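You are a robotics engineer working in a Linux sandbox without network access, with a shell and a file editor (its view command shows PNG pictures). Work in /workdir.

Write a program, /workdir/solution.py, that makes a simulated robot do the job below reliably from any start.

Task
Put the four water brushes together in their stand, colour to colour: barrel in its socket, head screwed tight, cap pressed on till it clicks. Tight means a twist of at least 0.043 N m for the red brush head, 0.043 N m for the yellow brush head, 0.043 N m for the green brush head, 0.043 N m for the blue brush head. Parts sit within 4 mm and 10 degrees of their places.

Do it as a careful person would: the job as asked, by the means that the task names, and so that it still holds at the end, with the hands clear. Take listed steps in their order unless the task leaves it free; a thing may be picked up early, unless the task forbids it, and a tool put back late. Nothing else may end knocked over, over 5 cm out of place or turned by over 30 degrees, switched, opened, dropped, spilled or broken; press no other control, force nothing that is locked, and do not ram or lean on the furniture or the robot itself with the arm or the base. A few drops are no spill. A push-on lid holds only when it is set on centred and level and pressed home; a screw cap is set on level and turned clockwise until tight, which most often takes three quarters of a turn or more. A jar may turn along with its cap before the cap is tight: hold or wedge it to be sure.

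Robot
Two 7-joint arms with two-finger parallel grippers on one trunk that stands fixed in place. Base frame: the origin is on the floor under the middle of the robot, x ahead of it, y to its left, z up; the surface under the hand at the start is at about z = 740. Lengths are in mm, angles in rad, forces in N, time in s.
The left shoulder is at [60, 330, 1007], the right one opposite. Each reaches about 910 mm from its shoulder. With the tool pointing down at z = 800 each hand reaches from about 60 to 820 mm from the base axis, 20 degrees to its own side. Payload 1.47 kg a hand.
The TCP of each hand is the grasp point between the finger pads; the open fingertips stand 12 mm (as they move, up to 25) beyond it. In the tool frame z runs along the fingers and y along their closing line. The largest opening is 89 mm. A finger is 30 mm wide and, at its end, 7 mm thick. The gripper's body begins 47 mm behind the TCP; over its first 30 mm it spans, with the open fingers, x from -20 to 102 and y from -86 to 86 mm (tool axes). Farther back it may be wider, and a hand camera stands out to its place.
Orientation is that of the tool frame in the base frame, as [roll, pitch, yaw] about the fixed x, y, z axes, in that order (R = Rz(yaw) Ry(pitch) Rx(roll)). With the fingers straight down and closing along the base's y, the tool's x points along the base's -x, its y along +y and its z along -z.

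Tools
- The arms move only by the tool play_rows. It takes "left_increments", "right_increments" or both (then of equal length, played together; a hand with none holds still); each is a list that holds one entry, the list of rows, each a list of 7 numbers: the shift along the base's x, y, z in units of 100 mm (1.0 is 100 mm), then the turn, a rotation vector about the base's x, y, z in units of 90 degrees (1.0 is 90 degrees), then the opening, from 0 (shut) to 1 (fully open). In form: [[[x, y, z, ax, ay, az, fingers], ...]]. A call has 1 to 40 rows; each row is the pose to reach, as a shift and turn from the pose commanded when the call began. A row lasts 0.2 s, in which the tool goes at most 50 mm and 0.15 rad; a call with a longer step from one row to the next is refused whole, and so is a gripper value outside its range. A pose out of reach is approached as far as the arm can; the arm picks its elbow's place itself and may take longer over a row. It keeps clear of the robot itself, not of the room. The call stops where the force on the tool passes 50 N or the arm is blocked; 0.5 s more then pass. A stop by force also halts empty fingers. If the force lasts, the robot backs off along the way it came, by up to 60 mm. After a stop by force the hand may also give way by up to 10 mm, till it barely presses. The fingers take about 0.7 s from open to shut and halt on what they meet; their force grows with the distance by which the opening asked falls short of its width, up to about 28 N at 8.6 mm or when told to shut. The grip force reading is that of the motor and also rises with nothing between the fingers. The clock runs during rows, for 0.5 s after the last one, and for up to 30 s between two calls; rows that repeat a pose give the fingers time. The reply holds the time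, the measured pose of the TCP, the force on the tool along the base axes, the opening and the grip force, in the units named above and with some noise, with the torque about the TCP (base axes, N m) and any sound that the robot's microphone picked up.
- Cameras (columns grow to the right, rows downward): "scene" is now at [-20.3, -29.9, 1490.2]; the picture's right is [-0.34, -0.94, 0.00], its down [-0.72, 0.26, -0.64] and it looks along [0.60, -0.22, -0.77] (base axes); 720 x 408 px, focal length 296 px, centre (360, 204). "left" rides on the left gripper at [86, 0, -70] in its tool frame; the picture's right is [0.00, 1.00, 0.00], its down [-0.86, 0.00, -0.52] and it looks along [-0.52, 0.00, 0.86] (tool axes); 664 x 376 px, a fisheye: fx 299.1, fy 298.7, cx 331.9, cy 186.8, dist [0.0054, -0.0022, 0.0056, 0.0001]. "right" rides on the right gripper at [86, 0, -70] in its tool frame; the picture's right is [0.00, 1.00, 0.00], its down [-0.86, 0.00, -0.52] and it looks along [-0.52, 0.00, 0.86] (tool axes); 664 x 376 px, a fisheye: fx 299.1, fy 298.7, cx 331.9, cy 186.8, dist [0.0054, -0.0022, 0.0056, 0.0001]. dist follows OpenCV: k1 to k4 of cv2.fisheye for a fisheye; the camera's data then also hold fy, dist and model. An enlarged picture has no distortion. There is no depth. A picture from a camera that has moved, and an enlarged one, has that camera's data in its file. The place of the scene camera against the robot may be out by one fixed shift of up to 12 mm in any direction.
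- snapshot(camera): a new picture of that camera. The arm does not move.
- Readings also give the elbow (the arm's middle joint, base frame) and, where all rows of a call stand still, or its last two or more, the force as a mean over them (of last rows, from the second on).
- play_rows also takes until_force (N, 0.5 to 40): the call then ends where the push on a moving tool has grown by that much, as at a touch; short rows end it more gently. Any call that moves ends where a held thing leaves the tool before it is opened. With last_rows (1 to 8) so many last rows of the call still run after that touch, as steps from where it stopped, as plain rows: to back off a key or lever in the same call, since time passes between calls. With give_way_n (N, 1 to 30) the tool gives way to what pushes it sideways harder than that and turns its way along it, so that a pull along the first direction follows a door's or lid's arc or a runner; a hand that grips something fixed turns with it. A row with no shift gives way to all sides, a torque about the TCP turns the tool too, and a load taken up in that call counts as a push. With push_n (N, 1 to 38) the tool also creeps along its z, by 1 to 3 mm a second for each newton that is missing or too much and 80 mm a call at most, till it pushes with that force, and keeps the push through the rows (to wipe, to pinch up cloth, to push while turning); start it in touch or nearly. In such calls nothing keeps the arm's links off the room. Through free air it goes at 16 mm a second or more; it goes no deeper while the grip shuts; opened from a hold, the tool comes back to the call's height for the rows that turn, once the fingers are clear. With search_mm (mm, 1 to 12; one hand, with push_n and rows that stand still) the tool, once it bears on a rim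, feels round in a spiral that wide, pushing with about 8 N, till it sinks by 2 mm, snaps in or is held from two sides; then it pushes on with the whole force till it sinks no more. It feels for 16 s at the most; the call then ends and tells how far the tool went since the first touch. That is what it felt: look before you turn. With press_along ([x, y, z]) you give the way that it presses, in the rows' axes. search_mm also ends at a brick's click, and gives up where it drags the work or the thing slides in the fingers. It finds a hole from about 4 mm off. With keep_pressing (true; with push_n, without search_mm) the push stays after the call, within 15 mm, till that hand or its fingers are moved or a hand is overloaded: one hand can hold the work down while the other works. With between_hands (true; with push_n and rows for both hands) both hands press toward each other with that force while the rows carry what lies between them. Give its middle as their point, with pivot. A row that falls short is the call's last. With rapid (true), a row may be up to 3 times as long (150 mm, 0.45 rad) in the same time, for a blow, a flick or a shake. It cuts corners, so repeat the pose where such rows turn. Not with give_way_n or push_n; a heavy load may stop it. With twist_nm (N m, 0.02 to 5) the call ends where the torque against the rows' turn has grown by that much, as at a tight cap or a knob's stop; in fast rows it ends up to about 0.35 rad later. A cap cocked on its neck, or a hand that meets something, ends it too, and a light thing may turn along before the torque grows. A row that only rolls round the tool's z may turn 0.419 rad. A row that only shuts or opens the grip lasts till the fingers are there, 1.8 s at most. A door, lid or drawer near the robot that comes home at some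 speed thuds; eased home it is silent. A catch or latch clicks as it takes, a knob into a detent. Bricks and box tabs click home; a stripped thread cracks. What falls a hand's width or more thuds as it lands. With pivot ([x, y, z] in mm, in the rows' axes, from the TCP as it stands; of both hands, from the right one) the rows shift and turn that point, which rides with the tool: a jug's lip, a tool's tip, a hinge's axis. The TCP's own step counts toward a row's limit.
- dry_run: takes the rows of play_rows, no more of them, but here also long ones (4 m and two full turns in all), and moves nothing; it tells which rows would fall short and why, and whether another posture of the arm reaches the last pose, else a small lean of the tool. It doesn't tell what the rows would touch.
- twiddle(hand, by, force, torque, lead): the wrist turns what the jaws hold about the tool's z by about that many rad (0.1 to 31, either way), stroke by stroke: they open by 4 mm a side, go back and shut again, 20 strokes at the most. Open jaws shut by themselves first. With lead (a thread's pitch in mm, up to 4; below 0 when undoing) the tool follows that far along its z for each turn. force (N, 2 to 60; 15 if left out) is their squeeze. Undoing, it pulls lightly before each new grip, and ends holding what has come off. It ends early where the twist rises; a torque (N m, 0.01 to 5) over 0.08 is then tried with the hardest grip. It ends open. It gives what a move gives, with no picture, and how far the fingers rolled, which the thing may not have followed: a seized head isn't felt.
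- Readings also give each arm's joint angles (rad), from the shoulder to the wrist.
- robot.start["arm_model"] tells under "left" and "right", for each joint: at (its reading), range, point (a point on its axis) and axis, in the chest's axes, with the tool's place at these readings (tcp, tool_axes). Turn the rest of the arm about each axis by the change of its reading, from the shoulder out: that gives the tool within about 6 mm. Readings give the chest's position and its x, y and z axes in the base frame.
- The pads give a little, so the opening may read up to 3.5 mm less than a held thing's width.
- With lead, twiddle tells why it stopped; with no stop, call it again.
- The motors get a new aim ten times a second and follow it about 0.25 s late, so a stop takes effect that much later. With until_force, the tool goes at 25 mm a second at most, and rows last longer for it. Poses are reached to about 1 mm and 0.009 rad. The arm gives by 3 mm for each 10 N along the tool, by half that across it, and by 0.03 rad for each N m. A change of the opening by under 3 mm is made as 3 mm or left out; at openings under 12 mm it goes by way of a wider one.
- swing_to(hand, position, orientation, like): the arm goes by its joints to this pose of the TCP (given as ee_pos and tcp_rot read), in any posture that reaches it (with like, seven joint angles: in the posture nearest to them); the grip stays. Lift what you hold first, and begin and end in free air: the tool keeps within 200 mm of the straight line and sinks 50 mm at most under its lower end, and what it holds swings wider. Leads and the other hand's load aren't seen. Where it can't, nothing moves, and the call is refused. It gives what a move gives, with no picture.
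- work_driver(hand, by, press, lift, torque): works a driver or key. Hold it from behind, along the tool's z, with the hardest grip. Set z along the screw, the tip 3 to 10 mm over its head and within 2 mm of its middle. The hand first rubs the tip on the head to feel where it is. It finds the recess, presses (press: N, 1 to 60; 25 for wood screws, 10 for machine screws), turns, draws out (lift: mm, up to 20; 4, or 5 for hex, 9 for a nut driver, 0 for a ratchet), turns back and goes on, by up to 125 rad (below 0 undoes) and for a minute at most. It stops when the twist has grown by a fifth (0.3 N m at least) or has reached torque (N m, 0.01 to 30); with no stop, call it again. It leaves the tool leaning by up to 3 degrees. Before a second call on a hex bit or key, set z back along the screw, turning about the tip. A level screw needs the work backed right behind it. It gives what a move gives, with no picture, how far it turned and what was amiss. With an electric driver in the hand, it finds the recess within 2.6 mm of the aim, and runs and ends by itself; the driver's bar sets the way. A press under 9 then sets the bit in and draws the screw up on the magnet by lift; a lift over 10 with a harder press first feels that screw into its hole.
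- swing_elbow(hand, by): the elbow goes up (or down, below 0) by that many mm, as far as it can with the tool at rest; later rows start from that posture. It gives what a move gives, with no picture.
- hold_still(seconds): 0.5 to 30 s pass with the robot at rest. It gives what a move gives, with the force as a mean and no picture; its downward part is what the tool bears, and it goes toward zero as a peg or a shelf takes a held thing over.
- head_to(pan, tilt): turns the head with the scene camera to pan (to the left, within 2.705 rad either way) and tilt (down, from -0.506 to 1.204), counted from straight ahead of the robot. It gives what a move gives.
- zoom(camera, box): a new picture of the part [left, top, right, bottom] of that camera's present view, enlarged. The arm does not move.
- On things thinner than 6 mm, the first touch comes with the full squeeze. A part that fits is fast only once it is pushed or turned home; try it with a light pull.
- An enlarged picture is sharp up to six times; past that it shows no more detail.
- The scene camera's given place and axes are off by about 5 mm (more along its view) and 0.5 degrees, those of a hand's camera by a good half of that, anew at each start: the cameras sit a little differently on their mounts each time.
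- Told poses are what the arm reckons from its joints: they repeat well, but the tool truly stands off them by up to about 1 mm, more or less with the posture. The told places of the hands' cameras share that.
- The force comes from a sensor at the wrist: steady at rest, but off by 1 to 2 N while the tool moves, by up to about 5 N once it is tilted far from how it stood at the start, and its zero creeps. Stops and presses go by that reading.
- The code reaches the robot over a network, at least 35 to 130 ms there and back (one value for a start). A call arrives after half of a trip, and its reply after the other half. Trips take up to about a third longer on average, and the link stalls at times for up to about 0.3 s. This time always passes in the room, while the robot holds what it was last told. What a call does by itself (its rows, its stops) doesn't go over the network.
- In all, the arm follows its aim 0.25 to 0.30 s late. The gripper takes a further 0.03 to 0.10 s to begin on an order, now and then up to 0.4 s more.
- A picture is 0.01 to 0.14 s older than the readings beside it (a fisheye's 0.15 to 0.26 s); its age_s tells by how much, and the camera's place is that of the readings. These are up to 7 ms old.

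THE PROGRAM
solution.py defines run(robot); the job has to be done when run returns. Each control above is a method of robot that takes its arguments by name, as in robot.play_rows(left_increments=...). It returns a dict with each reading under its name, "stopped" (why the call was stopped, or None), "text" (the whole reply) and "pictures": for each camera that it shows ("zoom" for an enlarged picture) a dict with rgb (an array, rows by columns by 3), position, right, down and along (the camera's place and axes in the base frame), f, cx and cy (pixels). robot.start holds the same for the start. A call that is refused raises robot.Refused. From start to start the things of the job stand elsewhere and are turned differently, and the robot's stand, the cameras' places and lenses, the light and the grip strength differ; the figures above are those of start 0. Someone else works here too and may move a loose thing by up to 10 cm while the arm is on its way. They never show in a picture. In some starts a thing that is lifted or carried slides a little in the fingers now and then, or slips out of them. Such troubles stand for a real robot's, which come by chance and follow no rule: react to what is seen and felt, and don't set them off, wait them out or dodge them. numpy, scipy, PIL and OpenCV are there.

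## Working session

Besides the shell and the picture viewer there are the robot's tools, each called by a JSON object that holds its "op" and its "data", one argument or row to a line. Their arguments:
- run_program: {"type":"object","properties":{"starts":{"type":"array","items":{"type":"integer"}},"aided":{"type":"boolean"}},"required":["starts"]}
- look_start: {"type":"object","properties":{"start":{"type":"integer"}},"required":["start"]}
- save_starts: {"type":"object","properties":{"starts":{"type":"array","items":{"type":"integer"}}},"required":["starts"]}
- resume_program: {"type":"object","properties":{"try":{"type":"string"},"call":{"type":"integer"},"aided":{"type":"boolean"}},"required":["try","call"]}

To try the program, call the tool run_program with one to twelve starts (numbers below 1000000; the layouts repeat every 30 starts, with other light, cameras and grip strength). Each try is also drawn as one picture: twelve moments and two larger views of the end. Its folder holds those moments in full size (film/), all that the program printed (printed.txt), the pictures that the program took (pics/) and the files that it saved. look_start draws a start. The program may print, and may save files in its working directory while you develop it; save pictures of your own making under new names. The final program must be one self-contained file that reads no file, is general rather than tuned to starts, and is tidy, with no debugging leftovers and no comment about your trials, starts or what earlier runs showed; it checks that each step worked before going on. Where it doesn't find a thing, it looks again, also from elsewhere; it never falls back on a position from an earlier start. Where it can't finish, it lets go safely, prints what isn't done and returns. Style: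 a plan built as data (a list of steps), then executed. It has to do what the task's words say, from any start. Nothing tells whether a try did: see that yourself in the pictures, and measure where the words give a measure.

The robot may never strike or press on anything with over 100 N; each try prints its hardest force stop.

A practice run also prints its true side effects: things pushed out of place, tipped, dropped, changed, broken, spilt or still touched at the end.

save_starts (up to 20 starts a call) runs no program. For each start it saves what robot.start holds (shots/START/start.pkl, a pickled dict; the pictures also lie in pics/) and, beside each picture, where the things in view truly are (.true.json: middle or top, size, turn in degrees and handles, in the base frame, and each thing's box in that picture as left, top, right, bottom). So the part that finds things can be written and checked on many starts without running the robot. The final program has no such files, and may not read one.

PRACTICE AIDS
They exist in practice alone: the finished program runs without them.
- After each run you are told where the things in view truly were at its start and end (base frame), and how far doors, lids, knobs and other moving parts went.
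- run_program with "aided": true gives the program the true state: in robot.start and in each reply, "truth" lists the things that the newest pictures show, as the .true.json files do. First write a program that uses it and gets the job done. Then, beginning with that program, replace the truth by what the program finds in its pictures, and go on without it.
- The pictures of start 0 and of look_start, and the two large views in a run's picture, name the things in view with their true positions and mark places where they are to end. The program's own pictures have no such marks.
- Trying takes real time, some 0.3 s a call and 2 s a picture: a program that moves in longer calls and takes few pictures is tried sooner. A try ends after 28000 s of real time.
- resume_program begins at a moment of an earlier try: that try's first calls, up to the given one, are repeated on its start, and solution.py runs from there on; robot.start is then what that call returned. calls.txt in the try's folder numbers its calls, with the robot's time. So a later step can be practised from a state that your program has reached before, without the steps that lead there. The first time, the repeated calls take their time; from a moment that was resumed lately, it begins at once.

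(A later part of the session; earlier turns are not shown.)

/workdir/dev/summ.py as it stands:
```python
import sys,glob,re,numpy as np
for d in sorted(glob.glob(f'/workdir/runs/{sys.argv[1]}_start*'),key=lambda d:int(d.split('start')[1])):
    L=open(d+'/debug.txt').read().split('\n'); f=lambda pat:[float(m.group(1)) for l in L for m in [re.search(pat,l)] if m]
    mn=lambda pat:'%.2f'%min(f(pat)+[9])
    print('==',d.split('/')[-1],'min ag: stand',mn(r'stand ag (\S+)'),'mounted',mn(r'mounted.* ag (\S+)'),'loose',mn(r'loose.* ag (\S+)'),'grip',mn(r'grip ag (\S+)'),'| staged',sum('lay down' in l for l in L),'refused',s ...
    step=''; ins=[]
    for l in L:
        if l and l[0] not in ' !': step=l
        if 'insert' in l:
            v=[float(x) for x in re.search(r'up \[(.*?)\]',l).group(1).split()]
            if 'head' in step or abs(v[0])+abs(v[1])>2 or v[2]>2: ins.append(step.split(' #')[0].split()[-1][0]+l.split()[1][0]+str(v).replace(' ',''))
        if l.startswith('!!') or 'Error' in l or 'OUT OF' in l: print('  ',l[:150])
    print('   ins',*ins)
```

{"op": "run_program", "data": {
  "starts": [31,32,33,34,35,36,37,39,40,41,42,43],
  "aided": true
}}

```text
start 31: the program ran to its end; ended at 1424 s after 752 calls; force stops 0; side effects: none; picture: runs/042_start31/film.png
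truly, at the start (base frame, mm): brush stand middle [477.0, -134.0, 760.0], turned -1.0 degrees; red brush barrel middle [547.0, -413.0, 764.0], turned -90.0 degrees; yellow brush barrel middle [547.0, -309.0, 764.0], turned -90.0 degrees; green brush barrel middle [547.0, -465.0, 764.0], turned -90.0 degrees; blue brush barrel middle [547.0, -361.0, 764.0], turned -90.0 degrees; red brush head middle [555.0, -237.0, 748.0], turned -116.0 degrees; red brush cap middle [562.0, -521.0, 748.0], turned -173.0 degrees; yellow brush head middle [720.0, -349.0, 755.0], turned -3.0 degrees; yellow brush cap middle [678.0, -202.0, 756.0], turned -55.0 degrees; green brush head middle [678.0, 22.0, 748.0], turned -41.0 degrees; green brush cap middle [623.0, -213.0, 752.0], turned -173.0 degrees; blue brush head middle [424.0, -244.0, 748.0], turned 92.0 degrees; blue brush cap middle [441.0, -372.0, 748.0], turned -162.0 degrees; barrel board middle [545.0, -387.0, 748.0], turned -90.0 degrees; stamp frame middle [555.0, 223.0, 774.0], turned -90.0 degrees; thumb nut middle [680.0, 202.0, 756.0], turned 90.0 degrees
truly, at the end (base frame, mm): brush stand middle [477.0, -134.0, 760.0], turned -1.0 degrees; red brush barrel middle [393.0, -126.0, 799.0], turned -3.0 degrees; yellow brush barrel middle [449.0, -128.0, 799.0], turned -1.0 degrees; green brush barrel middle [505.0, -128.0, 799.0], turned -4.0 degrees; blue brush barrel middle [561.0, -129.0, 799.0], turned -4.0 degrees; red brush cap middle [393.0, -126.0, 881.0], turned 51.0 degrees; yellow brush head middle [449.0, -128.0, 868.0], turned 75.0 degrees; yellow brush cap middle [449.0, -128.0, 881.0], turned 63.0 degrees; green brush head middle [505.0, -128.0, 868.0], turned -52.0 degrees; green brush cap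 middle [505.0, -128.0, 882.0], turned -78.0 degrees; blue brush head middle [561.0, -129.0, 868.0], turned -48.0 degrees; blue brush cap middle [561.0, -129.0, 881.0], turned -31.0 degrees; red letter peg middle [507.0, 503.0, 762.0], turned -90.0 degrees; barrel board middle [545.0, -387.0, 748.0], turned -90.0 degrees; stamp frame middle [555.0, 223.0, 774.0], turned -90.0 degrees
set on the blue cap: the blue cap has shifted in the fingers
All four brushes are assembled.

start 32: the program ran to its end; ended at 1415 s after 705 calls; force stops 0; side effects: none; picture: runs/042_start32/film.png
truly, at the start (base frame, mm): brush stand middle [441.0, -99.0, 760.0], turned -24.0 degrees; red brush barrel middle [477.0, -350.0, 764.0], turned -101.0 degrees; yellow brush barrel middle [496.0, -247.0, 764.0], turned -101.0 degrees; green brush barrel middle [467.0, -401.0, 764.0], turned -101.0 degrees; blue brush barrel middle [487.0, -298.0, 764.0], turned -101.0 degrees; red brush head middle [686.0, -62.0, 746.0], turned -63.0 degrees; red brush cap middle [680.0, -158.0, 756.0], turned -50.0 degrees; yellow brush head middle [632.0, -261.0, 746.0], turned -118.0 degrees; yellow brush cap middle [496.0, -547.0, 748.0], turned -104.0 degrees; green brush head middle [613.0, -149.0, 748.0], turned -108.0 degrees; green brush cap middle [757.0, -468.0, 752.0], turned 47.0 degrees; blue brush head middle [633.0, 52.0, 748.0], turned 34.0 degrees; blue brush cap middle [765.0, -398.0, 747.0], turned -180.0 degrees; barrel board middle [480.0, -324.0, 748.0], turned -101.0 degrees; stamp frame middle [555.0, 223.0, 774.0], turned -90.0 degrees; thumb nut middle [680.0, 202.0, 756.0], turned 90.0 degrees
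truly, at the end (base frame, mm): brush stand middle [441.0, -99.0, 760.0], turned -24.0 degrees; red brush barrel middle [367.0, -60.0, 799.0], turned 155.0 degrees; yellow brush barrel middle [418.0, -82.0, 799.0], turned -28.0 degrees; green brush barrel middle [469.0, -105.0, 799.0], turned -26.0 degrees; blue brush barrel middle [520.0, -129.0, 799.0], turned -26.0 degrees; red brush head middle [367.0, -60.0, 868.0], turned -81.0 degrees; red brush cap middle [367.0, -60.0, 881.0], turned 143.0 degrees; yellow brush head middle [418.0, -82.0, 868.0], turned 160.0 degrees; yellow brush cap middle [418.0, -82.0, 881.0], turned 36.0 degrees; green brush head middle [469.0, -105.0, 868.0], turned -87.0 degrees; green brush cap middle [469.0, -105.0, 881.0], turned -109.0 degrees; blue brush head middle [520.0, -129.0, 868.0], turned -44.0 degrees; blue brush cap middle [520.0, -129.0, 881.0], turned -98.0 degrees; barrel board middle [480.0, -324.0, 748.0], turned -101.0 degrees; red letter peg middle [507.0, 503.0, 762.0], turned -90.0 degrees; stamp frame middle [555.0, 223.0, 774.0], turned -90.0 degrees
set on the blue cap: the fingers met something above the blue cap
All four brushes are assembled.

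start 33: the program ran to its end; ended at 1380 s after 710 calls; force stops 0; side effects: none; picture: runs/042_start33/film.png
truly, at the start (base frame, mm): brush stand middle [544.0, -25.0, 760.0], turned 10.0 degrees; red brush barrel middle [597.0, -413.0, 764.0], turned -90.0 degrees; yellow brush barrel middle [597.0, -310.0, 764.0], turned -90.0 degrees; green brush barrel middle [597.0, -465.0, 764.0], turned -90.0 degrees; blue brush barrel middle [597.0, -361.0, 764.0], turned -90.0 degrees; red brush head middle [475.0, -128.0, 748.0], turned 124.0 degrees; red brush cap middle [561.0, -547.0, 748.0], turned 31.0 degrees; yellow brush head middle [540.0, -191.0, 746.0], turned -153.0 degrees; yellow brush cap middle [656.0, -208.0, 747.0], turned -88.0 degrees; green brush head middle [736.0, 24.0, 748.0], turned -63.0 degrees; green brush cap middle [797.0, -289.0, 748.0], turned 155.0 degrees; blue brush head middle [719.0, -507.0, 748.0], turned -124.0 degrees; blue brush cap middle [683.0, -273.0, 747.0], turned 162.0 degrees; stamp frame middle [605.0, 223.0, 774.0], turned -90.0 degrees; barrel board middle [595.0, -387.0, 748.0], turned -90.0 degrees; thumb nut middle [730.0, 202.0, 756.0], turned 90.0 degrees
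truly, at the end (base frame, mm): brush stand middle [544.0, -25.0, 760.0], turned 10.0 degrees; red brush barrel middle [460.0, -34.0, 799.0], turned 7.0 degrees; yellow brush barrel middle [515.0, -24.0, 799.0], turned -173.0 degrees; green brush barrel middle [570.0, -14.0, 799.0], turned 7.0 degrees; blue brush barrel middle [625.0, -4.0, 799.0], turned 9.0 degrees; red brush head middle [460.0, -34.0, 868.0], turned 80.0 degrees; red brush cap middle [460.0, -34.0, 881.0], turned 128.0 degrees; yellow brush head middle [515.0, -24.0, 868.0], turned -45.0 degrees; yellow brush cap middle [515.0, -24.0, 881.0], turned 100.0 degrees; green brush head middle [570.0, -14.0, 868.0], turned -91.0 degrees; green brush cap middle [570.0, -14.0, 881.0], turned -51.0 degrees; blue brush head middle [625.0, -4.0, 868.0], turned 80.0 degrees; blue brush cap middle [625.0, -5.0, 882.0], turned -70.0 degrees
All four brushes are assembled.

start 34: the program ran to its end; ended at 2007 s after 944 calls; force stops 0; side effects: none; picture: runs/042_start34/film.png
truly, at the start (base frame, mm): brush stand middle [555.0, -167.0, 760.0], turned -90.0 degrees; red brush barrel middle [421.0, -479.0, 764.0], turned -121.0 degrees; yellow brush barrel middle [475.0, -390.0, 764.0], turned -121.0 degrees; green brush barrel middle [394.0, -524.0, 764.0], turned -121.0 degrees; blue brush barrel middle [448.0, -435.0, 764.0], turned -121.0 degrees; red brush head middle [483.0, -154.0, 748.0], turned 149.0 degrees; red brush cap middle [437.0, -255.0, 747.0], turned -115.0 degrees; yellow brush head middle [641.0, -404.0, 751.0], turned -78.0 degrees; yellow brush cap middle [621.0, -54.0, 748.0], turned 66.0 degrees; green brush head middle [677.0, -203.0, 755.0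], turned 123.0 degrees; green brush cap middle [622.0, -263.0, 748.0], turned 43.0 degrees; blue brush head middle [470.0, -284.0, 748.0], turned -84.0 degrees; blue brush cap middle [753.0, -120.0, 748.0], turned 86.0 degrees; stamp frame middle [555.0, 173.0, 774.0], turned -90.0 degrees; barrel board middle [433.0, -456.0, 748.0], turned -121.0 degrees; thumb nut middle [680.0, 152.0, 756.0], turned 90.0 degrees
truly, at the end (base frame, mm): brush stand middle [555.0, -168.0, 760.0], turned -90.0 degrees; red brush barrel middle [561.0, -84.0, 799.0], turned -91.0 degrees; yellow brush barrel middle [561.0, -139.0, 799.0], turned -92.0 degrees; green brush barrel middle [561.0, -195.0, 799.0], turned -90.0 degrees; blue brush barrel middle [561.0, -252.0, 799.0], turned -90.0 degrees; red brush head middle [561.0, -84.0, 868.0], turned 86.0 degrees; red brush cap middle [561.0, -84.0, 881.0], turned -133.0 degrees; yellow brush head middle [561.0, -139.0, 868.0], turned -117.0 degrees; yellow brush cap middle [561.0, -139.0, 881.0], turned 177.0 degrees; green brush head middle [561.0, -195.0, 868.0], turned 155.0 degrees; green brush cap middle [561.0, -195.0, 881.0], turned 176.0 degrees; blue brush head middle [561.0, -252.0, 868.0], turned 23.0 degrees; blue brush cap middle [561.0, -252.0, 881.0], turned -105.0 degrees; barrel board middle [433.0, -456.0, 748.0], turned -121.0 degrees; red letter peg middle [507.0, 453.0, 762.0], turned -90.0 degrees; letter rack middle [540.0, 453.0, 749.0], turned -90.0 degrees
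stand the red barrel: the red barrel slipped out of the fingers
stand the green barrel: the green barrel is not where it was
set on the yellow head: the yellow head has shifted in the fingers
set on the green head: no free way for the right arm
set on the blue head: the blue head slipped out of the fingers
set on the blue head: the right arm was stopped on its way
All four brushes are assembled.

start 35: the program ran to its end; ended at 1336 s after 655 calls; force stops 0; side effects: none; picture: runs/042_start35/film.png
truly, at the start (base frame, mm): brush stand middle [471.0, -31.0, 760.0], turned 124.0 degrees; red brush barrel middle [558.0, -345.0, 764.0], turned -89.0 degrees; yellow brush barrel middle [557.0, -241.0, 764.0], turned -89.0 degrees; green brush barrel middle [559.0, -397.0, 764.0], turned -89.0 degrees; blue brush barrel middle [557.0, -293.0, 764.0], turned -89.0 degrees; red brush head middle [729.0, 41.0, 748.0], turned 176.0 degrees; red brush cap middle [503.0, -463.0, 747.0], turned -168.0 degrees; yellow brush head middle [603.0, -140.0, 748.0], turned -56.0 degrees; yellow brush cap middle [666.0, -442.0, 748.0], turned -67.0 degrees; green brush head middle [707.0, -224.0, 758.0], turned -17.0 degrees; green brush cap middle [579.0, -503.0, 747.0], turned 24.0 degrees; blue brush head middle [420.0, -226.0, 748.0], turned -130.0 degrees; blue brush cap middle [695.0, -391.0, 756.0], turned -97.0 degrees; stamp frame middle [555.0, 273.0, 774.0], turned -90.0 degrees; peg board middle [685.0, -198.0, 749.0], turned -90.0 degrees; barrel board middle [556.0, -319.0, 748.0], turned -89.0 degrees
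truly, at the end (base frame, mm): brush stand middle [471.0, -31.0, 760.0], turned 124.0 degrees; red brush barrel middle [513.0, -104.0, 799.0], turned -59.0 degrees; yellow brush barrel middle [482.0, -58.0, 799.0], turned 123.0 degrees; green brush barrel middle [450.0, -11.0, 799.0], turned 124.0 degrees; blue brush barrel middle [419.0, 35.0, 799.0], turned -57.0 degrees; red brush head middle [513.0, -104.0, 868.0], turned 52.0 degrees; red brush cap middle [513.0, -104.0, 881.0], turned -100.0 degrees; yellow brush head middle [482.0, -58.0, 868.0], turned 81.0 degrees; yellow brush cap middle [482.0, -58.0, 881.0], turned 69.0 degrees; green brush head middle [450.0, -11.0, 868.0], turned 81.0 degrees; green brush cap middle [450.0, -11.0, 881.0], turned -161.0 degrees; blue brush head middle [419.0, 35.0, 868.0], turned 144.0 degrees; blue brush cap middle [419.0, 35.0, 881.0], turned 139.0 degrees; stamp frame middle [555.0, 273.0, 774.0], turned -90.0 degrees; barrel board middle [556.0, -319.0, 748.0], turned -89.0 degrees
All four brushes are assembled.

start 36: the program ran to its end; ended at 1230 s after 616 calls; force stops 0; side effects: none; picture: runs/042_start36/film.png
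truly, at the start (base frame, mm): brush stand middle [489.0, -58.0, 760.0], turned -144.0 degrees; red brush barrel middle [556.0, -441.0, 764.0], turned -87.0 degrees; yellow brush barrel middle [550.0, -337.0, 764.0], turned -87.0 degrees; green brush barrel middle [559.0, -493.0, 764.0], turned -87.0 degrees; blue brush barrel middle [553.0, -389.0, 764.0], turned -87.0 degrees; red brush head middle [797.0, -58.0, 748.0], turned 170.0 degrees; red brush cap middle [636.0, -128.0, 748.0], turned -179.0 degrees; yellow brush head middle [646.0, -69.0, 746.0], turned 133.0 degrees; yellow brush cap middle [514.0, -196.0, 747.0], turned -54.0 degrees; green brush head middle [630.0, -243.0, 748.0], turned 62.0 degrees; green brush cap middle [793.0, -234.0, 748.0], turned -75.0 degrees; blue brush head middle [664.0, -9.0, 748.0], turned -123.0 degrees; blue brush cap middle [552.0, -209.0, 748.0], turned -177.0 degrees; stamp frame middle [605.0, 223.0, 774.0], turned -90.0 degrees; barrel board middle [553.0, -415.0, 748.0], turned -87.0 degrees; thumb nut middle [730.0, 203.0, 756.0], turned 90.0 degrees
truly, at the end (base frame, mm): brush stand middle [489.0, -58.0, 760.0], turned -144.0 degrees; red brush barrel middle [561.0, -13.0, 799.0], turned 34.0 degrees; yellow brush barrel middle [516.0, -46.0, 799.0], turned 34.0 degrees; green brush barrel middle [470.0, -79.0, 799.0], turned -147.0 degrees; blue brush barrel middle [425.0, -112.0, 799.0], turned -146.0 degrees; red brush head middle [561.0, -13.0, 868.0], turned -30.0 degrees; red brush cap middle [561.0, -13.0, 881.0], turned 81.0 degrees; yellow brush head middle [516.0, -46.0, 868.0], turned 142.0 degrees; yellow brush cap middle [516.0, -46.0, 881.0], turned -40.0 degrees; green brush head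 middle [470.0, -79.0, 868.0], turned 106.0 degrees; green brush cap middle [470.0, -79.0, 881.0], turned 113.0 degrees; blue brush head middle [425.0, -112.0, 868.0], turned 124.0 degrees; blue brush cap middle [425.0, -112.0, 881.0], turned 127.0 degrees; barrel board middle [553.0, -415.0, 748.0], turned -87.0 degrees
All four brushes are assembled.

start 37: the program ran to its end; ended at 1281 s after 627 calls; force stops 0; side effects: none; picture: runs/042_start37/film.png
truly, at the start (base frame, mm): brush stand middle [456.0, -63.0, 760.0], turned -157.0 degrees; red brush barrel middle [547.0, -363.0, 764.0], turned -90.0 degrees; yellow brush barrel middle [547.0, -259.0, 764.0], turned -90.0 degrees; green brush barrel middle [547.0, -415.0, 764.0], turned -90.0 degrees; blue brush barrel middle [547.0, -311.0, 764.0], turned -90.0 degrees; red brush head middle [750.0, -317.0, 748.0], turned -12.0 degrees; red brush cap middle [766.0, -140.0, 747.0], turned 27.0 degrees; yellow brush head middle [593.0, -198.0, 746.0], turned -93.0 degrees; yellow brush cap middle [642.0, -434.0, 748.0], turned -4.0 degrees; green brush head middle [662.0, 33.0, 748.0], turned -79.0 degrees; green brush cap middle [451.0, -351.0, 747.0], turned -71.0 degrees; blue brush head middle [653.0, -345.0, 755.0], turned -27.0 degrees; blue brush cap middle [452.0, -190.0, 748.0], turned 27.0 degrees; barrel board middle [545.0, -337.0, 748.0], turned -90.0 degrees; stamp frame middle [555.0, 273.0, 774.0], turned -90.0 degrees; peg board middle [673.0, -179.0, 749.0], turned -91.0 degrees
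truly, at the end (base frame, mm): brush stand middle [456.0, -63.0, 760.0], turned -157.0 degrees; red brush barrel middle [536.0, -35.0, 799.0], turned 20.0 degrees; yellow brush barrel middle [484.0, -57.0, 799.0], turned 22.0 degrees; green brush barrel middle [433.0, -80.0, 799.0], turned 23.0 degrees; blue brush barrel middle [381.0, -102.0, 799.0], turned -159.0 degrees; red brush head middle [536.0, -35.0, 868.0], turned 119.0 degrees; red brush cap middle [536.0, -35.0, 881.0], turned 114.0 degrees; yellow brush head middle [484.0, -57.0, 868.0], turned 135.0 degrees; yellow brush cap middle [484.0, -57.0, 881.0], turned 93.0 degrees; green brush head middle [433.0, -80.0, 868.0], turned 139.0 degrees; green brush cap middle [433.0, -80.0, 881.0], turned 91.0 degrees; blue brush head middle [381.0, -102.0, 868.0], turned 116.0 degrees; blue brush cap middle [381.0, -102.0, 881.0], turned 114.0 degrees; stamp frame middle [555.0, 273.0, 774.0], turned -90.0 degrees; barrel board middle [545.0, -337.0, 748.0], turned -90.0 degrees
All four brushes are assembled.

start 39: the program ran to its end; ended at 1381 s after 678 calls; force stops 0; side effects: none; picture: runs/042_start39/film.png
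truly, at the start (base frame, mm): brush stand middle [546.0, 44.0, 760.0], turned -102.0 degrees; red brush barrel middle [500.0, -331.0, 764.0], turned -79.0 degrees; yellow brush barrel middle [480.0, -229.0, 764.0], turned -79.0 degrees; green brush barrel middle [510.0, -382.0, 764.0], turned -79.0 degrees; blue brush barrel middle [490.0, -280.0, 764.0], turned -79.0 degrees; red brush head middle [652.0, 79.0, 748.0], turned 122.0 degrees; red brush cap middle [755.0, -402.0, 748.0], turned -84.0 degrees; yellow brush head middle [759.0, -184.0, 755.0], turned -171.0 degrees; yellow brush cap middle [695.0, -241.0, 753.0], turned 124.0 degrees; green brush head middle [697.0, -193.0, 752.0], turned -155.0 degrees; green brush cap middle [545.0, -126.0, 747.0], turned -91.0 degrees; blue brush head middle [646.0, 1.0, 748.0], turned 30.0 degrees; blue brush cap middle [507.0, -121.0, 747.0], turned -21.0 degrees; barrel board middle [494.0, -305.0, 748.0], turned -79.0 degrees
truly, at the end (base frame, mm): brush stand middle [546.0, 44.0, 760.0], turned -102.0 degrees; red brush barrel middle [568.0, 126.0, 799.0], turned -102.0 degrees; yellow brush barrel middle [557.0, 70.0, 799.0], turned -104.0 degrees; green brush barrel middle [546.0, 16.0, 799.0], turned -102.0 degrees; blue brush barrel middle [535.0, -39.0, 799.0], turned -105.0 degrees; red brush head middle [568.0, 126.0, 868.0], turned 58.0 degrees; red brush cap middle [568.0, 126.0, 881.0], turned 141.0 degrees; yellow brush head middle [557.0, 70.0, 868.0], turned 175.0 degrees; yellow brush cap middle [557.0, 70.0, 881.0], turned -132.0 degrees; green brush head middle [546.0, 16.0, 868.0], turned -151.0 degrees; green brush cap middle [546.0, 16.0, 881.0], turned 174.0 degrees; blue brush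 head middle [535.0, -39.0, 868.0], turned -175.0 degrees; blue brush cap middle [535.0, -39.0, 881.0], turned -145.0 degrees; barrel board middle [494.0, -306.0, 748.0], turned -79.0 degrees
All four brushes are assembled.

start 40: the program ran to its end; ended at 1378 s after 698 calls; force stops 0; side effects: none; picture: runs/042_start40/film.png
truly, at the start (base frame, mm): brush stand middle [466.0, 0.0, 760.0], turned 4.0 degrees; red brush barrel middle [469.0, -397.0, 764.0], turned -101.0 degrees; yellow brush barrel middle [490.0, -295.0, 764.0], turned -101.0 degrees; green brush barrel middle [459.0, -448.0, 764.0], turned -101.0 degrees; blue brush barrel middle [479.0, -346.0, 764.0], turned -101.0 degrees; red brush head middle [767.0, -214.0, 746.0], turned -160.0 degrees; red brush cap middle [596.0, 66.0, 748.0], turned 122.0 degrees; yellow brush head middle [427.0, -125.0, 748.0], turned 125.0 degrees; yellow brush cap middle [655.0, -231.0, 756.0], turned 69.0 degrees; green brush head middle [524.0, -174.0, 748.0], turned -36.0 degrees; green brush cap middle [584.0, -395.0, 748.0], turned -146.0 degrees; blue brush head middle [670.0, -167.0, 755.0], turned 68.0 degrees; blue brush cap middle [604.0, -138.0, 747.0], turned -80.0 degrees; barrel board middle [473.0, -371.0, 748.0], turned -101.0 degrees; stamp frame middle [555.0, 273.0, 774.0], turned -90.0 degrees; thumb nut middle [680.0, 253.0, 756.0], turned 90.0 degrees
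truly, at the end (base frame, mm): brush stand middle [466.0, 0.0, 760.0], turned 4.0 degrees; red brush barrel middle [382.0, -1.0, 799.0], turned 4.0 degrees; yellow brush barrel middle [437.0, 4.0, 799.0], turned 3.0 degrees; green brush barrel middle [493.0, 8.0, 799.0], turned 3.0 degrees; blue brush barrel middle [549.0, 12.0, 799.0], turned 1.0 degrees; red brush head middle [382.0, -1.0, 868.0], turned 162.0 degrees; red brush cap middle [382.0, -1.0, 881.0], turned 34.0 degrees; yellow brush head middle [437.0, 4.0, 868.0], turned -70.0 degrees; yellow brush cap middle [437.0, 4.0, 881.0], turned -85.0 degrees; green brush head middle [493.0, 8.0, 868.0], turned -57.0 degrees; green brush cap middle [493.0, 8.0, 881.0], turned 107.0 degrees; blue brush head middle [549.0, 12.0, 868.0], turned -49.0 degrees; blue brush cap middle [549.0, 12.0, 881.0], turned -55.0 degrees; barrel board middle [473.0, -371.0, 748.0], turned -101.0 degrees; stamp frame middle [555.0, 273.0, 774.0], turned -90.0 degrees
All four brushes are assembled.

start 41: the program ran to its end; ended at 1767 s after 853 calls; force stops 0; side effects: none; picture: runs/042_start41/film.png
truly, at the start (base frame, mm): brush stand middle [508.0, -21.0, 760.0], turned -128.0 degrees; red brush barrel middle [551.0, -304.0, 764.0], turned -91.0 degrees; yellow brush barrel middle [553.0, -200.0, 764.0], turned -91.0 degrees; green brush barrel middle [551.0, -356.0, 764.0], turned -91.0 degrees; blue brush barrel middle [552.0, -252.0, 764.0], turned -91.0 degrees; red brush head middle [720.0, 154.0, 748.0], turned -9.0 degrees; red brush cap middle [454.0, -257.0, 747.0], turned -180.0 degrees; yellow brush head middle [656.0, -69.0, 755.0], turned 77.0 degrees; yellow brush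 cap middle [708.0, -276.0, 756.0], turned 89.0 degrees; green brush head middle [745.0, -176.0, 746.0], turned -136.0 degrees; green brush cap middle [695.0, -186.0, 756.0], turned 84.0 degrees; blue brush head middle [745.0, -73.0, 748.0], turned 90.0 degrees; blue brush cap middle [658.0, 88.0, 747.0], turned 129.0 degrees; barrel board middle [550.0, -278.0, 748.0], turned -91.0 degrees; stamp frame middle [555.0, 323.0, 774.0], turned -90.0 degrees; peg board middle [685.0, -147.0, 749.0], turned -90.0 degrees
truly, at the end (base frame, mm): brush stand middle [507.0, -21.0, 760.0], turned -128.0 degrees; red brush barrel middle [564.0, 41.0, 799.0], turned -129.0 degrees; yellow brush barrel middle [529.0, -3.0, 799.0], turned -130.0 degrees; green brush barrel middle [495.0, -47.0, 799.0], turned -129.0 degrees; blue brush barrel middle [461.0, -91.0, 799.0], turned -130.0 degrees; red brush head middle [564.0, 41.0, 868.0], turned -44.0 degrees; red brush cap middle [564.0, 41.0, 881.0], turned 157.0 degrees; yellow brush head middle [529.0, -3.0, 868.0], turned 149.0 degrees; yellow brush cap middle [529.0, -3.0, 881.0], turned -67.0 degrees; green brush head middle [495.0, -47.0, 868.0], turned 116.0 degrees; green brush cap middle [495.0, -47.0, 882.0], turned 163.0 degrees; blue brush head middle [461.0, -91.0, 868.0], turned -54.0 degrees; blue brush cap middle [461.0, -91.0, 881.0], turned 113.0 degrees; stamp frame middle [555.0, 323.0, 774.0], turned -90.0 degrees; barrel board middle [550.0, -278.0, 748.0], turned -91.0 degrees
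set on the yellow head: the yellow head is not where it was
set on the blue head: the fingers missed the blue head
All four brushes are assembled.

start 42: the program ran to its end; ended at 1511 s after 781 calls; force stops 0; side effects: none; picture: runs/042_start42/film.png
truly, at the start (base frame, mm): brush stand middle [515.0, -3.0, 760.0], turned 172.0 degrees; red brush barrel middle [575.0, -443.0, 764.0], turned -99.0 degrees; yellow brush barrel middle [590.0, -340.0, 764.0], turned -99.0 degrees; green brush barrel middle [567.0, -495.0, 764.0], turned -99.0 degrees; blue brush barrel middle [583.0, -392.0, 764.0], turned -99.0 degrees; red brush head middle [715.0, -77.0, 752.0], turned 124.0 degrees; red brush cap middle [499.0, -232.0, 748.0], turned -150.0 degrees; yellow brush head middle [728.0, -412.0, 755.0], turned -124.0 degrees; yellow brush cap middle [705.0, -193.0, 753.0], turned -178.0 degrees; green brush head middle [644.0, -243.0, 746.0], turned -124.0 degrees; green brush cap middle [668.0, -343.0, 747.0], turned 11.0 degrees; blue brush head middle [610.0, -96.0, 746.0], turned 49.0 degrees; blue brush cap middle [808.0, -238.0, 747.0], turned -23.0 degrees; barrel board middle [577.0, -417.0, 748.0], turned -99.0 degrees; stamp frame middle [605.0, 223.0, 774.0], turned -90.0 degrees
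truly, at the end (base frame, mm): brush stand middle [515.0, -3.0, 760.0], turned 172.0 degrees; red brush barrel middle [598.0, -20.0, 799.0], turned -8.0 degrees; yellow brush barrel middle [542.0, -13.0, 799.0], turned -8.0 degrees; green brush barrel middle [487.0, -5.0, 799.0], turned -8.0 degrees; blue brush barrel middle [431.0, 2.0, 799.0], turned -11.0 degrees; red brush head middle [598.0, -20.0, 868.0], turned -54.0 degrees; red brush cap middle [598.0, -20.0, 881.0], turned -86.0 degrees; yellow brush head middle [542.0, -13.0, 868.0], turned 68.0 degrees; yellow brush cap middle [542.0, -13.0, 881.0], turned -64.0 degrees; green brush head middle [487.0, -5.0, 868.0], turned -91.0 degrees; green brush cap middle [487.0, -5.0, 881.0], turned 96.0 degrees; blue brush head middle [431.0, 2.0, 868.0], turned 150.0 degrees; blue brush cap middle [431.0, 2.0, 881.0], turned -3.0 degrees
set on the green cap: the green cap is not to be seen in its place
All four brushes are assembled.

start 43: the program ran to its end; ended at 1711 s after 841 calls; force stops 0; side effects: none; picture: runs/042_start43/film.png
truly, at the start (base frame, mm): brush stand middle [506.0, -16.0, 760.0], turned 107.0 degrees; red brush barrel middle [428.0, -333.0, 764.0], turned -88.0 degrees; yellow brush barrel middle [424.0, -229.0, 764.0], turned -88.0 degrees; green brush barrel middle [429.0, -385.0, 764.0], turned -88.0 degrees; blue brush barrel middle [426.0, -281.0, 764.0], turned -88.0 degrees; red brush head middle [624.0, -228.0, 748.0], turned 166.0 degrees; red brush cap middle [737.0, -99.0, 747.0], turned -29.0 degrees; yellow brush head middle [663.0, 74.0, 746.0], turned -42.0 degrees; yellow brush cap middle [713.0, -356.0, 756.0], turned 102.0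 degrees; green brush head middle [755.0, -178.0, 746.0], turned -163.0 degrees; green brush cap middle [737.0, -316.0, 752.0], turned 40.0 degrees; blue brush head middle [599.0, -306.0, 746.0], turned -38.0 degrees; blue brush cap middle [614.0, -118.0, 748.0], turned -152.0 degrees; barrel board middle [425.0, -307.0, 748.0], turned -88.0 degrees; stamp frame middle [555.0, 273.0, 774.0], turned -90.0 degrees; peg board middle [685.0, -197.0, 749.0], turned -90.0 degrees
truly, at the end (base frame, mm): brush stand middle [505.0, -16.0, 760.0], turned 107.0 degrees; red brush barrel middle [524.0, -98.0, 799.0], turned -75.0 degrees; yellow brush barrel middle [508.0, -44.0, 799.0], turned -75.0 degrees; green brush barrel middle [491.0, 9.0, 799.0], turned -75.0 degrees; blue brush barrel middle [475.0, 63.0, 799.0], turned -73.0 degrees; red brush head middle [524.0, -98.0, 868.0], turned 34.0 degrees; red brush cap middle [524.0, -98.0, 881.0], turned 106.0 degrees; yellow brush head middle [508.0, -44.0, 868.0], turned 55.0 degrees; yellow brush cap middle [508.0, -44.0, 881.0], turned 168.0 degrees; green brush head middle [491.0, 9.0, 868.0], turned -164.0 degrees; green brush cap middle [491.0, 9.0, 881.0], turned 117.0 degrees; blue brush head middle [475.0, 63.0, 868.0], turned -158.0 degrees; blue brush cap middle [475.0, 63.0, 881.0], turned -33.0 degrees; barrel board middle [425.0, -307.0, 748.0], turned -88.0 degrees; stamp frame middle [555.0, 273.0, 774.0], turned -90.0 degrees
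set on the green head: the green head is not where it was
set on the red cap: the red cap slipped out of the fingers
set on the green cap: the green cap slipped out of the fingers
All four brushes are assembled.
```

```bash
cd /workdir; ls; ls runs | tail -20; python3 dev/summ.py 042 | head -80; grep -l CRASH runs/042_start*/debug.txt
```

```text
dev
pics
runs
shots
solution.py
src
src_ctx3
src_ctx4
src_ctx5
src_ctx6
src_ctx7
start0
038_start27
038_start28
038_start29
038_start8
039_start21
039_start8
040_start8
041_start8
042_start31
042_start32
042_start33
042_start34
042_start35
042_start36
042_start37
042_start39
042_start40
042_start41
042_start42
042_start43
== 042_start31 min ag: stand 0.69 mounted 0.51 loose 0.80 grip 0.17 | staged 3 refused 1 tw [18.9, 18.8, 18.9, 18.8] ['end calls 751 pics 141 wall 1178.51 cpu 94.06']
   !! set on the blue cap: the blue cap has shifted in the fingers #679
   !! All four brushes are assembled. #751
   ins hr[-0.4,2.0,1.9] hr[-2.5,0.9,0.9] hr[-2.2,0.3,0.2] hr[-3.8,0.3,0.9]
== 042_start32 min ag: stand 0.58 mounted 0.50 loose 0.83 grip 0.30 | staged 6 refused 1 tw [18.8, 18.9, 18.9, 18.9] ['end calls 704 pics 144 wall 1248.73 cpu 121.26']
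   !! set on the blue cap: the fingers met something above the blue cap #618
   !! All four brushes are assembled. #704
   ins hr[-1.2,0.3,0.4] hr[-0.3,-0.1,2.8] hr[-1.5,-0.0,0.4] hr[-1.5,-0.5,1.3]
== 042_start33 min ag: stand 0.58 mounted 0.47 loose 0.81 grip 0.28 | staged 6 refused 3 tw [18.84, 18.73, 18.84, 18.84] ['end calls 707 pics 134 wall 1211.96 cpu 105.95']
   !! All four brushes are assembled. #707
   ins bl[5.3,-0.8,3.1] hl[-0.2,-0.2,0.4] hr[-1.0,-0.5,0.4] hr[-2.4,0.2,2.4] hl[-0.4,-0.3,2.9]
== 042_start34 min ag: stand 0.50 mounted 0.47 loose 0.40 grip 0.15 | staged 10 refused 9 tw [18.9, 18.8, 18.9, 18.8] ['end calls 935 pics 193 wall 1777.93 cpu 339.44']
   !! stand the red barrel: the red barrel slipped out of the fingers #39
   !! stand the green barrel: the green barrel is not where it was #151
   !! set on the yellow head: the yellow head has shifted in the fingers #369
   !! set on the green head: no free way for the right arm #491
   !! set on the blue head: the blue head slipped out of the fingers #640
   !! set on the blue head: the right arm was stopped on its way #641
   !! All four brushes are assembled. #935
   ins hl[0.2,-0.5,0.6] hl[-1.7,-0.1,0.4] hr[1.6,-0.1,2.4] hr[-1.9,0.2,0.1] cr[-6.5,1.3,2.7]
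== 042_start35 min ag: stand 0.63 mounted 0.49 loose 0.86 grip 0.34 | staged 5 refused 1 tw [18.84, 18.84, 18.84, 18.92] ['end calls 654 pics 132 wall 1244.85 cpu 130.10']
   !! All four brushes are assembled. #654
   ins hl[-1.6,0.0,1.1] hr[0.1,0.1,0.5] hr[-2.3,0.0,-0.8] hr[-1.4,-0.2,2.1]
== 042_start36 min ag: stand 0.64 mounted 0.51 loose 0.83 grip 0.30 | staged 2 refused 0 tw [18.8, 18.89, 18.78, 18.8] ['end calls 616 pics 126 wall 1048.35 cpu 86.42']
   !! All four brushes are assembled. #616
   ins br[-1.3,-0.1,2.1] hr[-0.3,0.4,1.2] hl[-0.3,-1.1,2.7] hr[-0.0,0.3,2.4] hr[0.2,-0.3,2.4]
== 042_start37 min ag: stand 0.69 mounted 0.51 loose 0.80 grip 0.34 | staged 4 refused 1 tw [18.89, 18.78, 18.78, 18.78] ['end calls 626 pics 130 wall 1174.95 cpu 104.98']
   !! All four brushes are assembled. #626
   ins hr[0.2,-0.8,2.4] hr[-1.4,0.4,1.7] hr[-1.2,0.4,1.8] hr[-1.0,-0.0,2.5]
== 042_start39 min ag: stand 0.50 mounted 0.53 loose 0.80 grip 0.31 | staged 4 refused 1 tw [18.87, 18.89, 18.77, 18.77] ['end calls 677 pics 130 wall 1169.55 cpu 97.15']
   !! All four brushes are assembled. #677
   ins hl[0.7,-0.9,1.6] hr[-2.5,-0.4,2.0] hl[-2.6,0.6,0.1] hl[-1.3,-0.5,2.0]
== 042_start40 min ag: stand 0.60 mounted 0.49 loose 0.81 grip 0.28 | staged 5 refused 4 tw [18.84, 18.84, 18.54, 18.85] ['end calls 694 pics 134 wall 1221.35 cpu 115.31']
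   !! All four brushes are assembled. #694
   ins hl[-1.1,-0.3,1.3] hr[-1.2,-0.1,0.1] hr[-1.8,-0.7,2.6] hr[-4.8,-0.2,0.4]
== 042_start41 min ag: stand 0.36 mounted 0.54 loose 0.01 grip 0.33 | staged 7 refused 0 tw [18.73, 18.73, 18.82, 18.9] ['end calls 853 pics 164 wall 1401.41 cpu 173.09']
   !! set on the yellow head: the yellow head is not where it was #330
   !! set on the blue head: the fingers missed the blue head #537
   !! All four brushes are assembled. #853
   ins hr[-3.1,0.1,1.6] hr[-1.4,-0.1,0.9] hr[-1.1,-0.8,2.8] hr[-2.4,-0.1,2.0]
== 042_start42 min ag: stand 0.64 mounted 0.00 loose 0.76 grip 0.20 | staged 7 refused 3 tw [18.84, 18.71, 18.84, 18.84] ['end calls 778 pics 156 wall 1279.35 cpu 132.83']
   !! set on the green cap: the green cap is not to be seen in its place #647
   !! All four brushes are assembled. #778
   ins hr[-2.2,0.1,2.3] hl[-0.0,-0.4,0.9] hr[0.5,0.1,2.0] hr[0.1,0.6,2.7] cr[-3.2,-0.2,-0.1]
== 042_start43 min ag: stand 0.60 mounted 0.50 loose 0.00 grip 0.27 | staged 8 refused 0 tw [18.84, 18.84, 18.84, 18.96] ['end calls 841 pics 168 wall 1432.64 cpu 194.43']
   !! set on the green head: the green head is not where it was #363
   !! set on the red cap: the red cap slipped out of the fingers #600
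   !! set on the green cap: the green cap slipped out of the fingers #737
   !! All four brushes are assembled. #841
   ins hl[-0.4,-0.1,0.5] hl[-1.7,-0.1,2.1] hl[2.1,-0.4,2.3] hl[-2.7,0.0,1.8]
```

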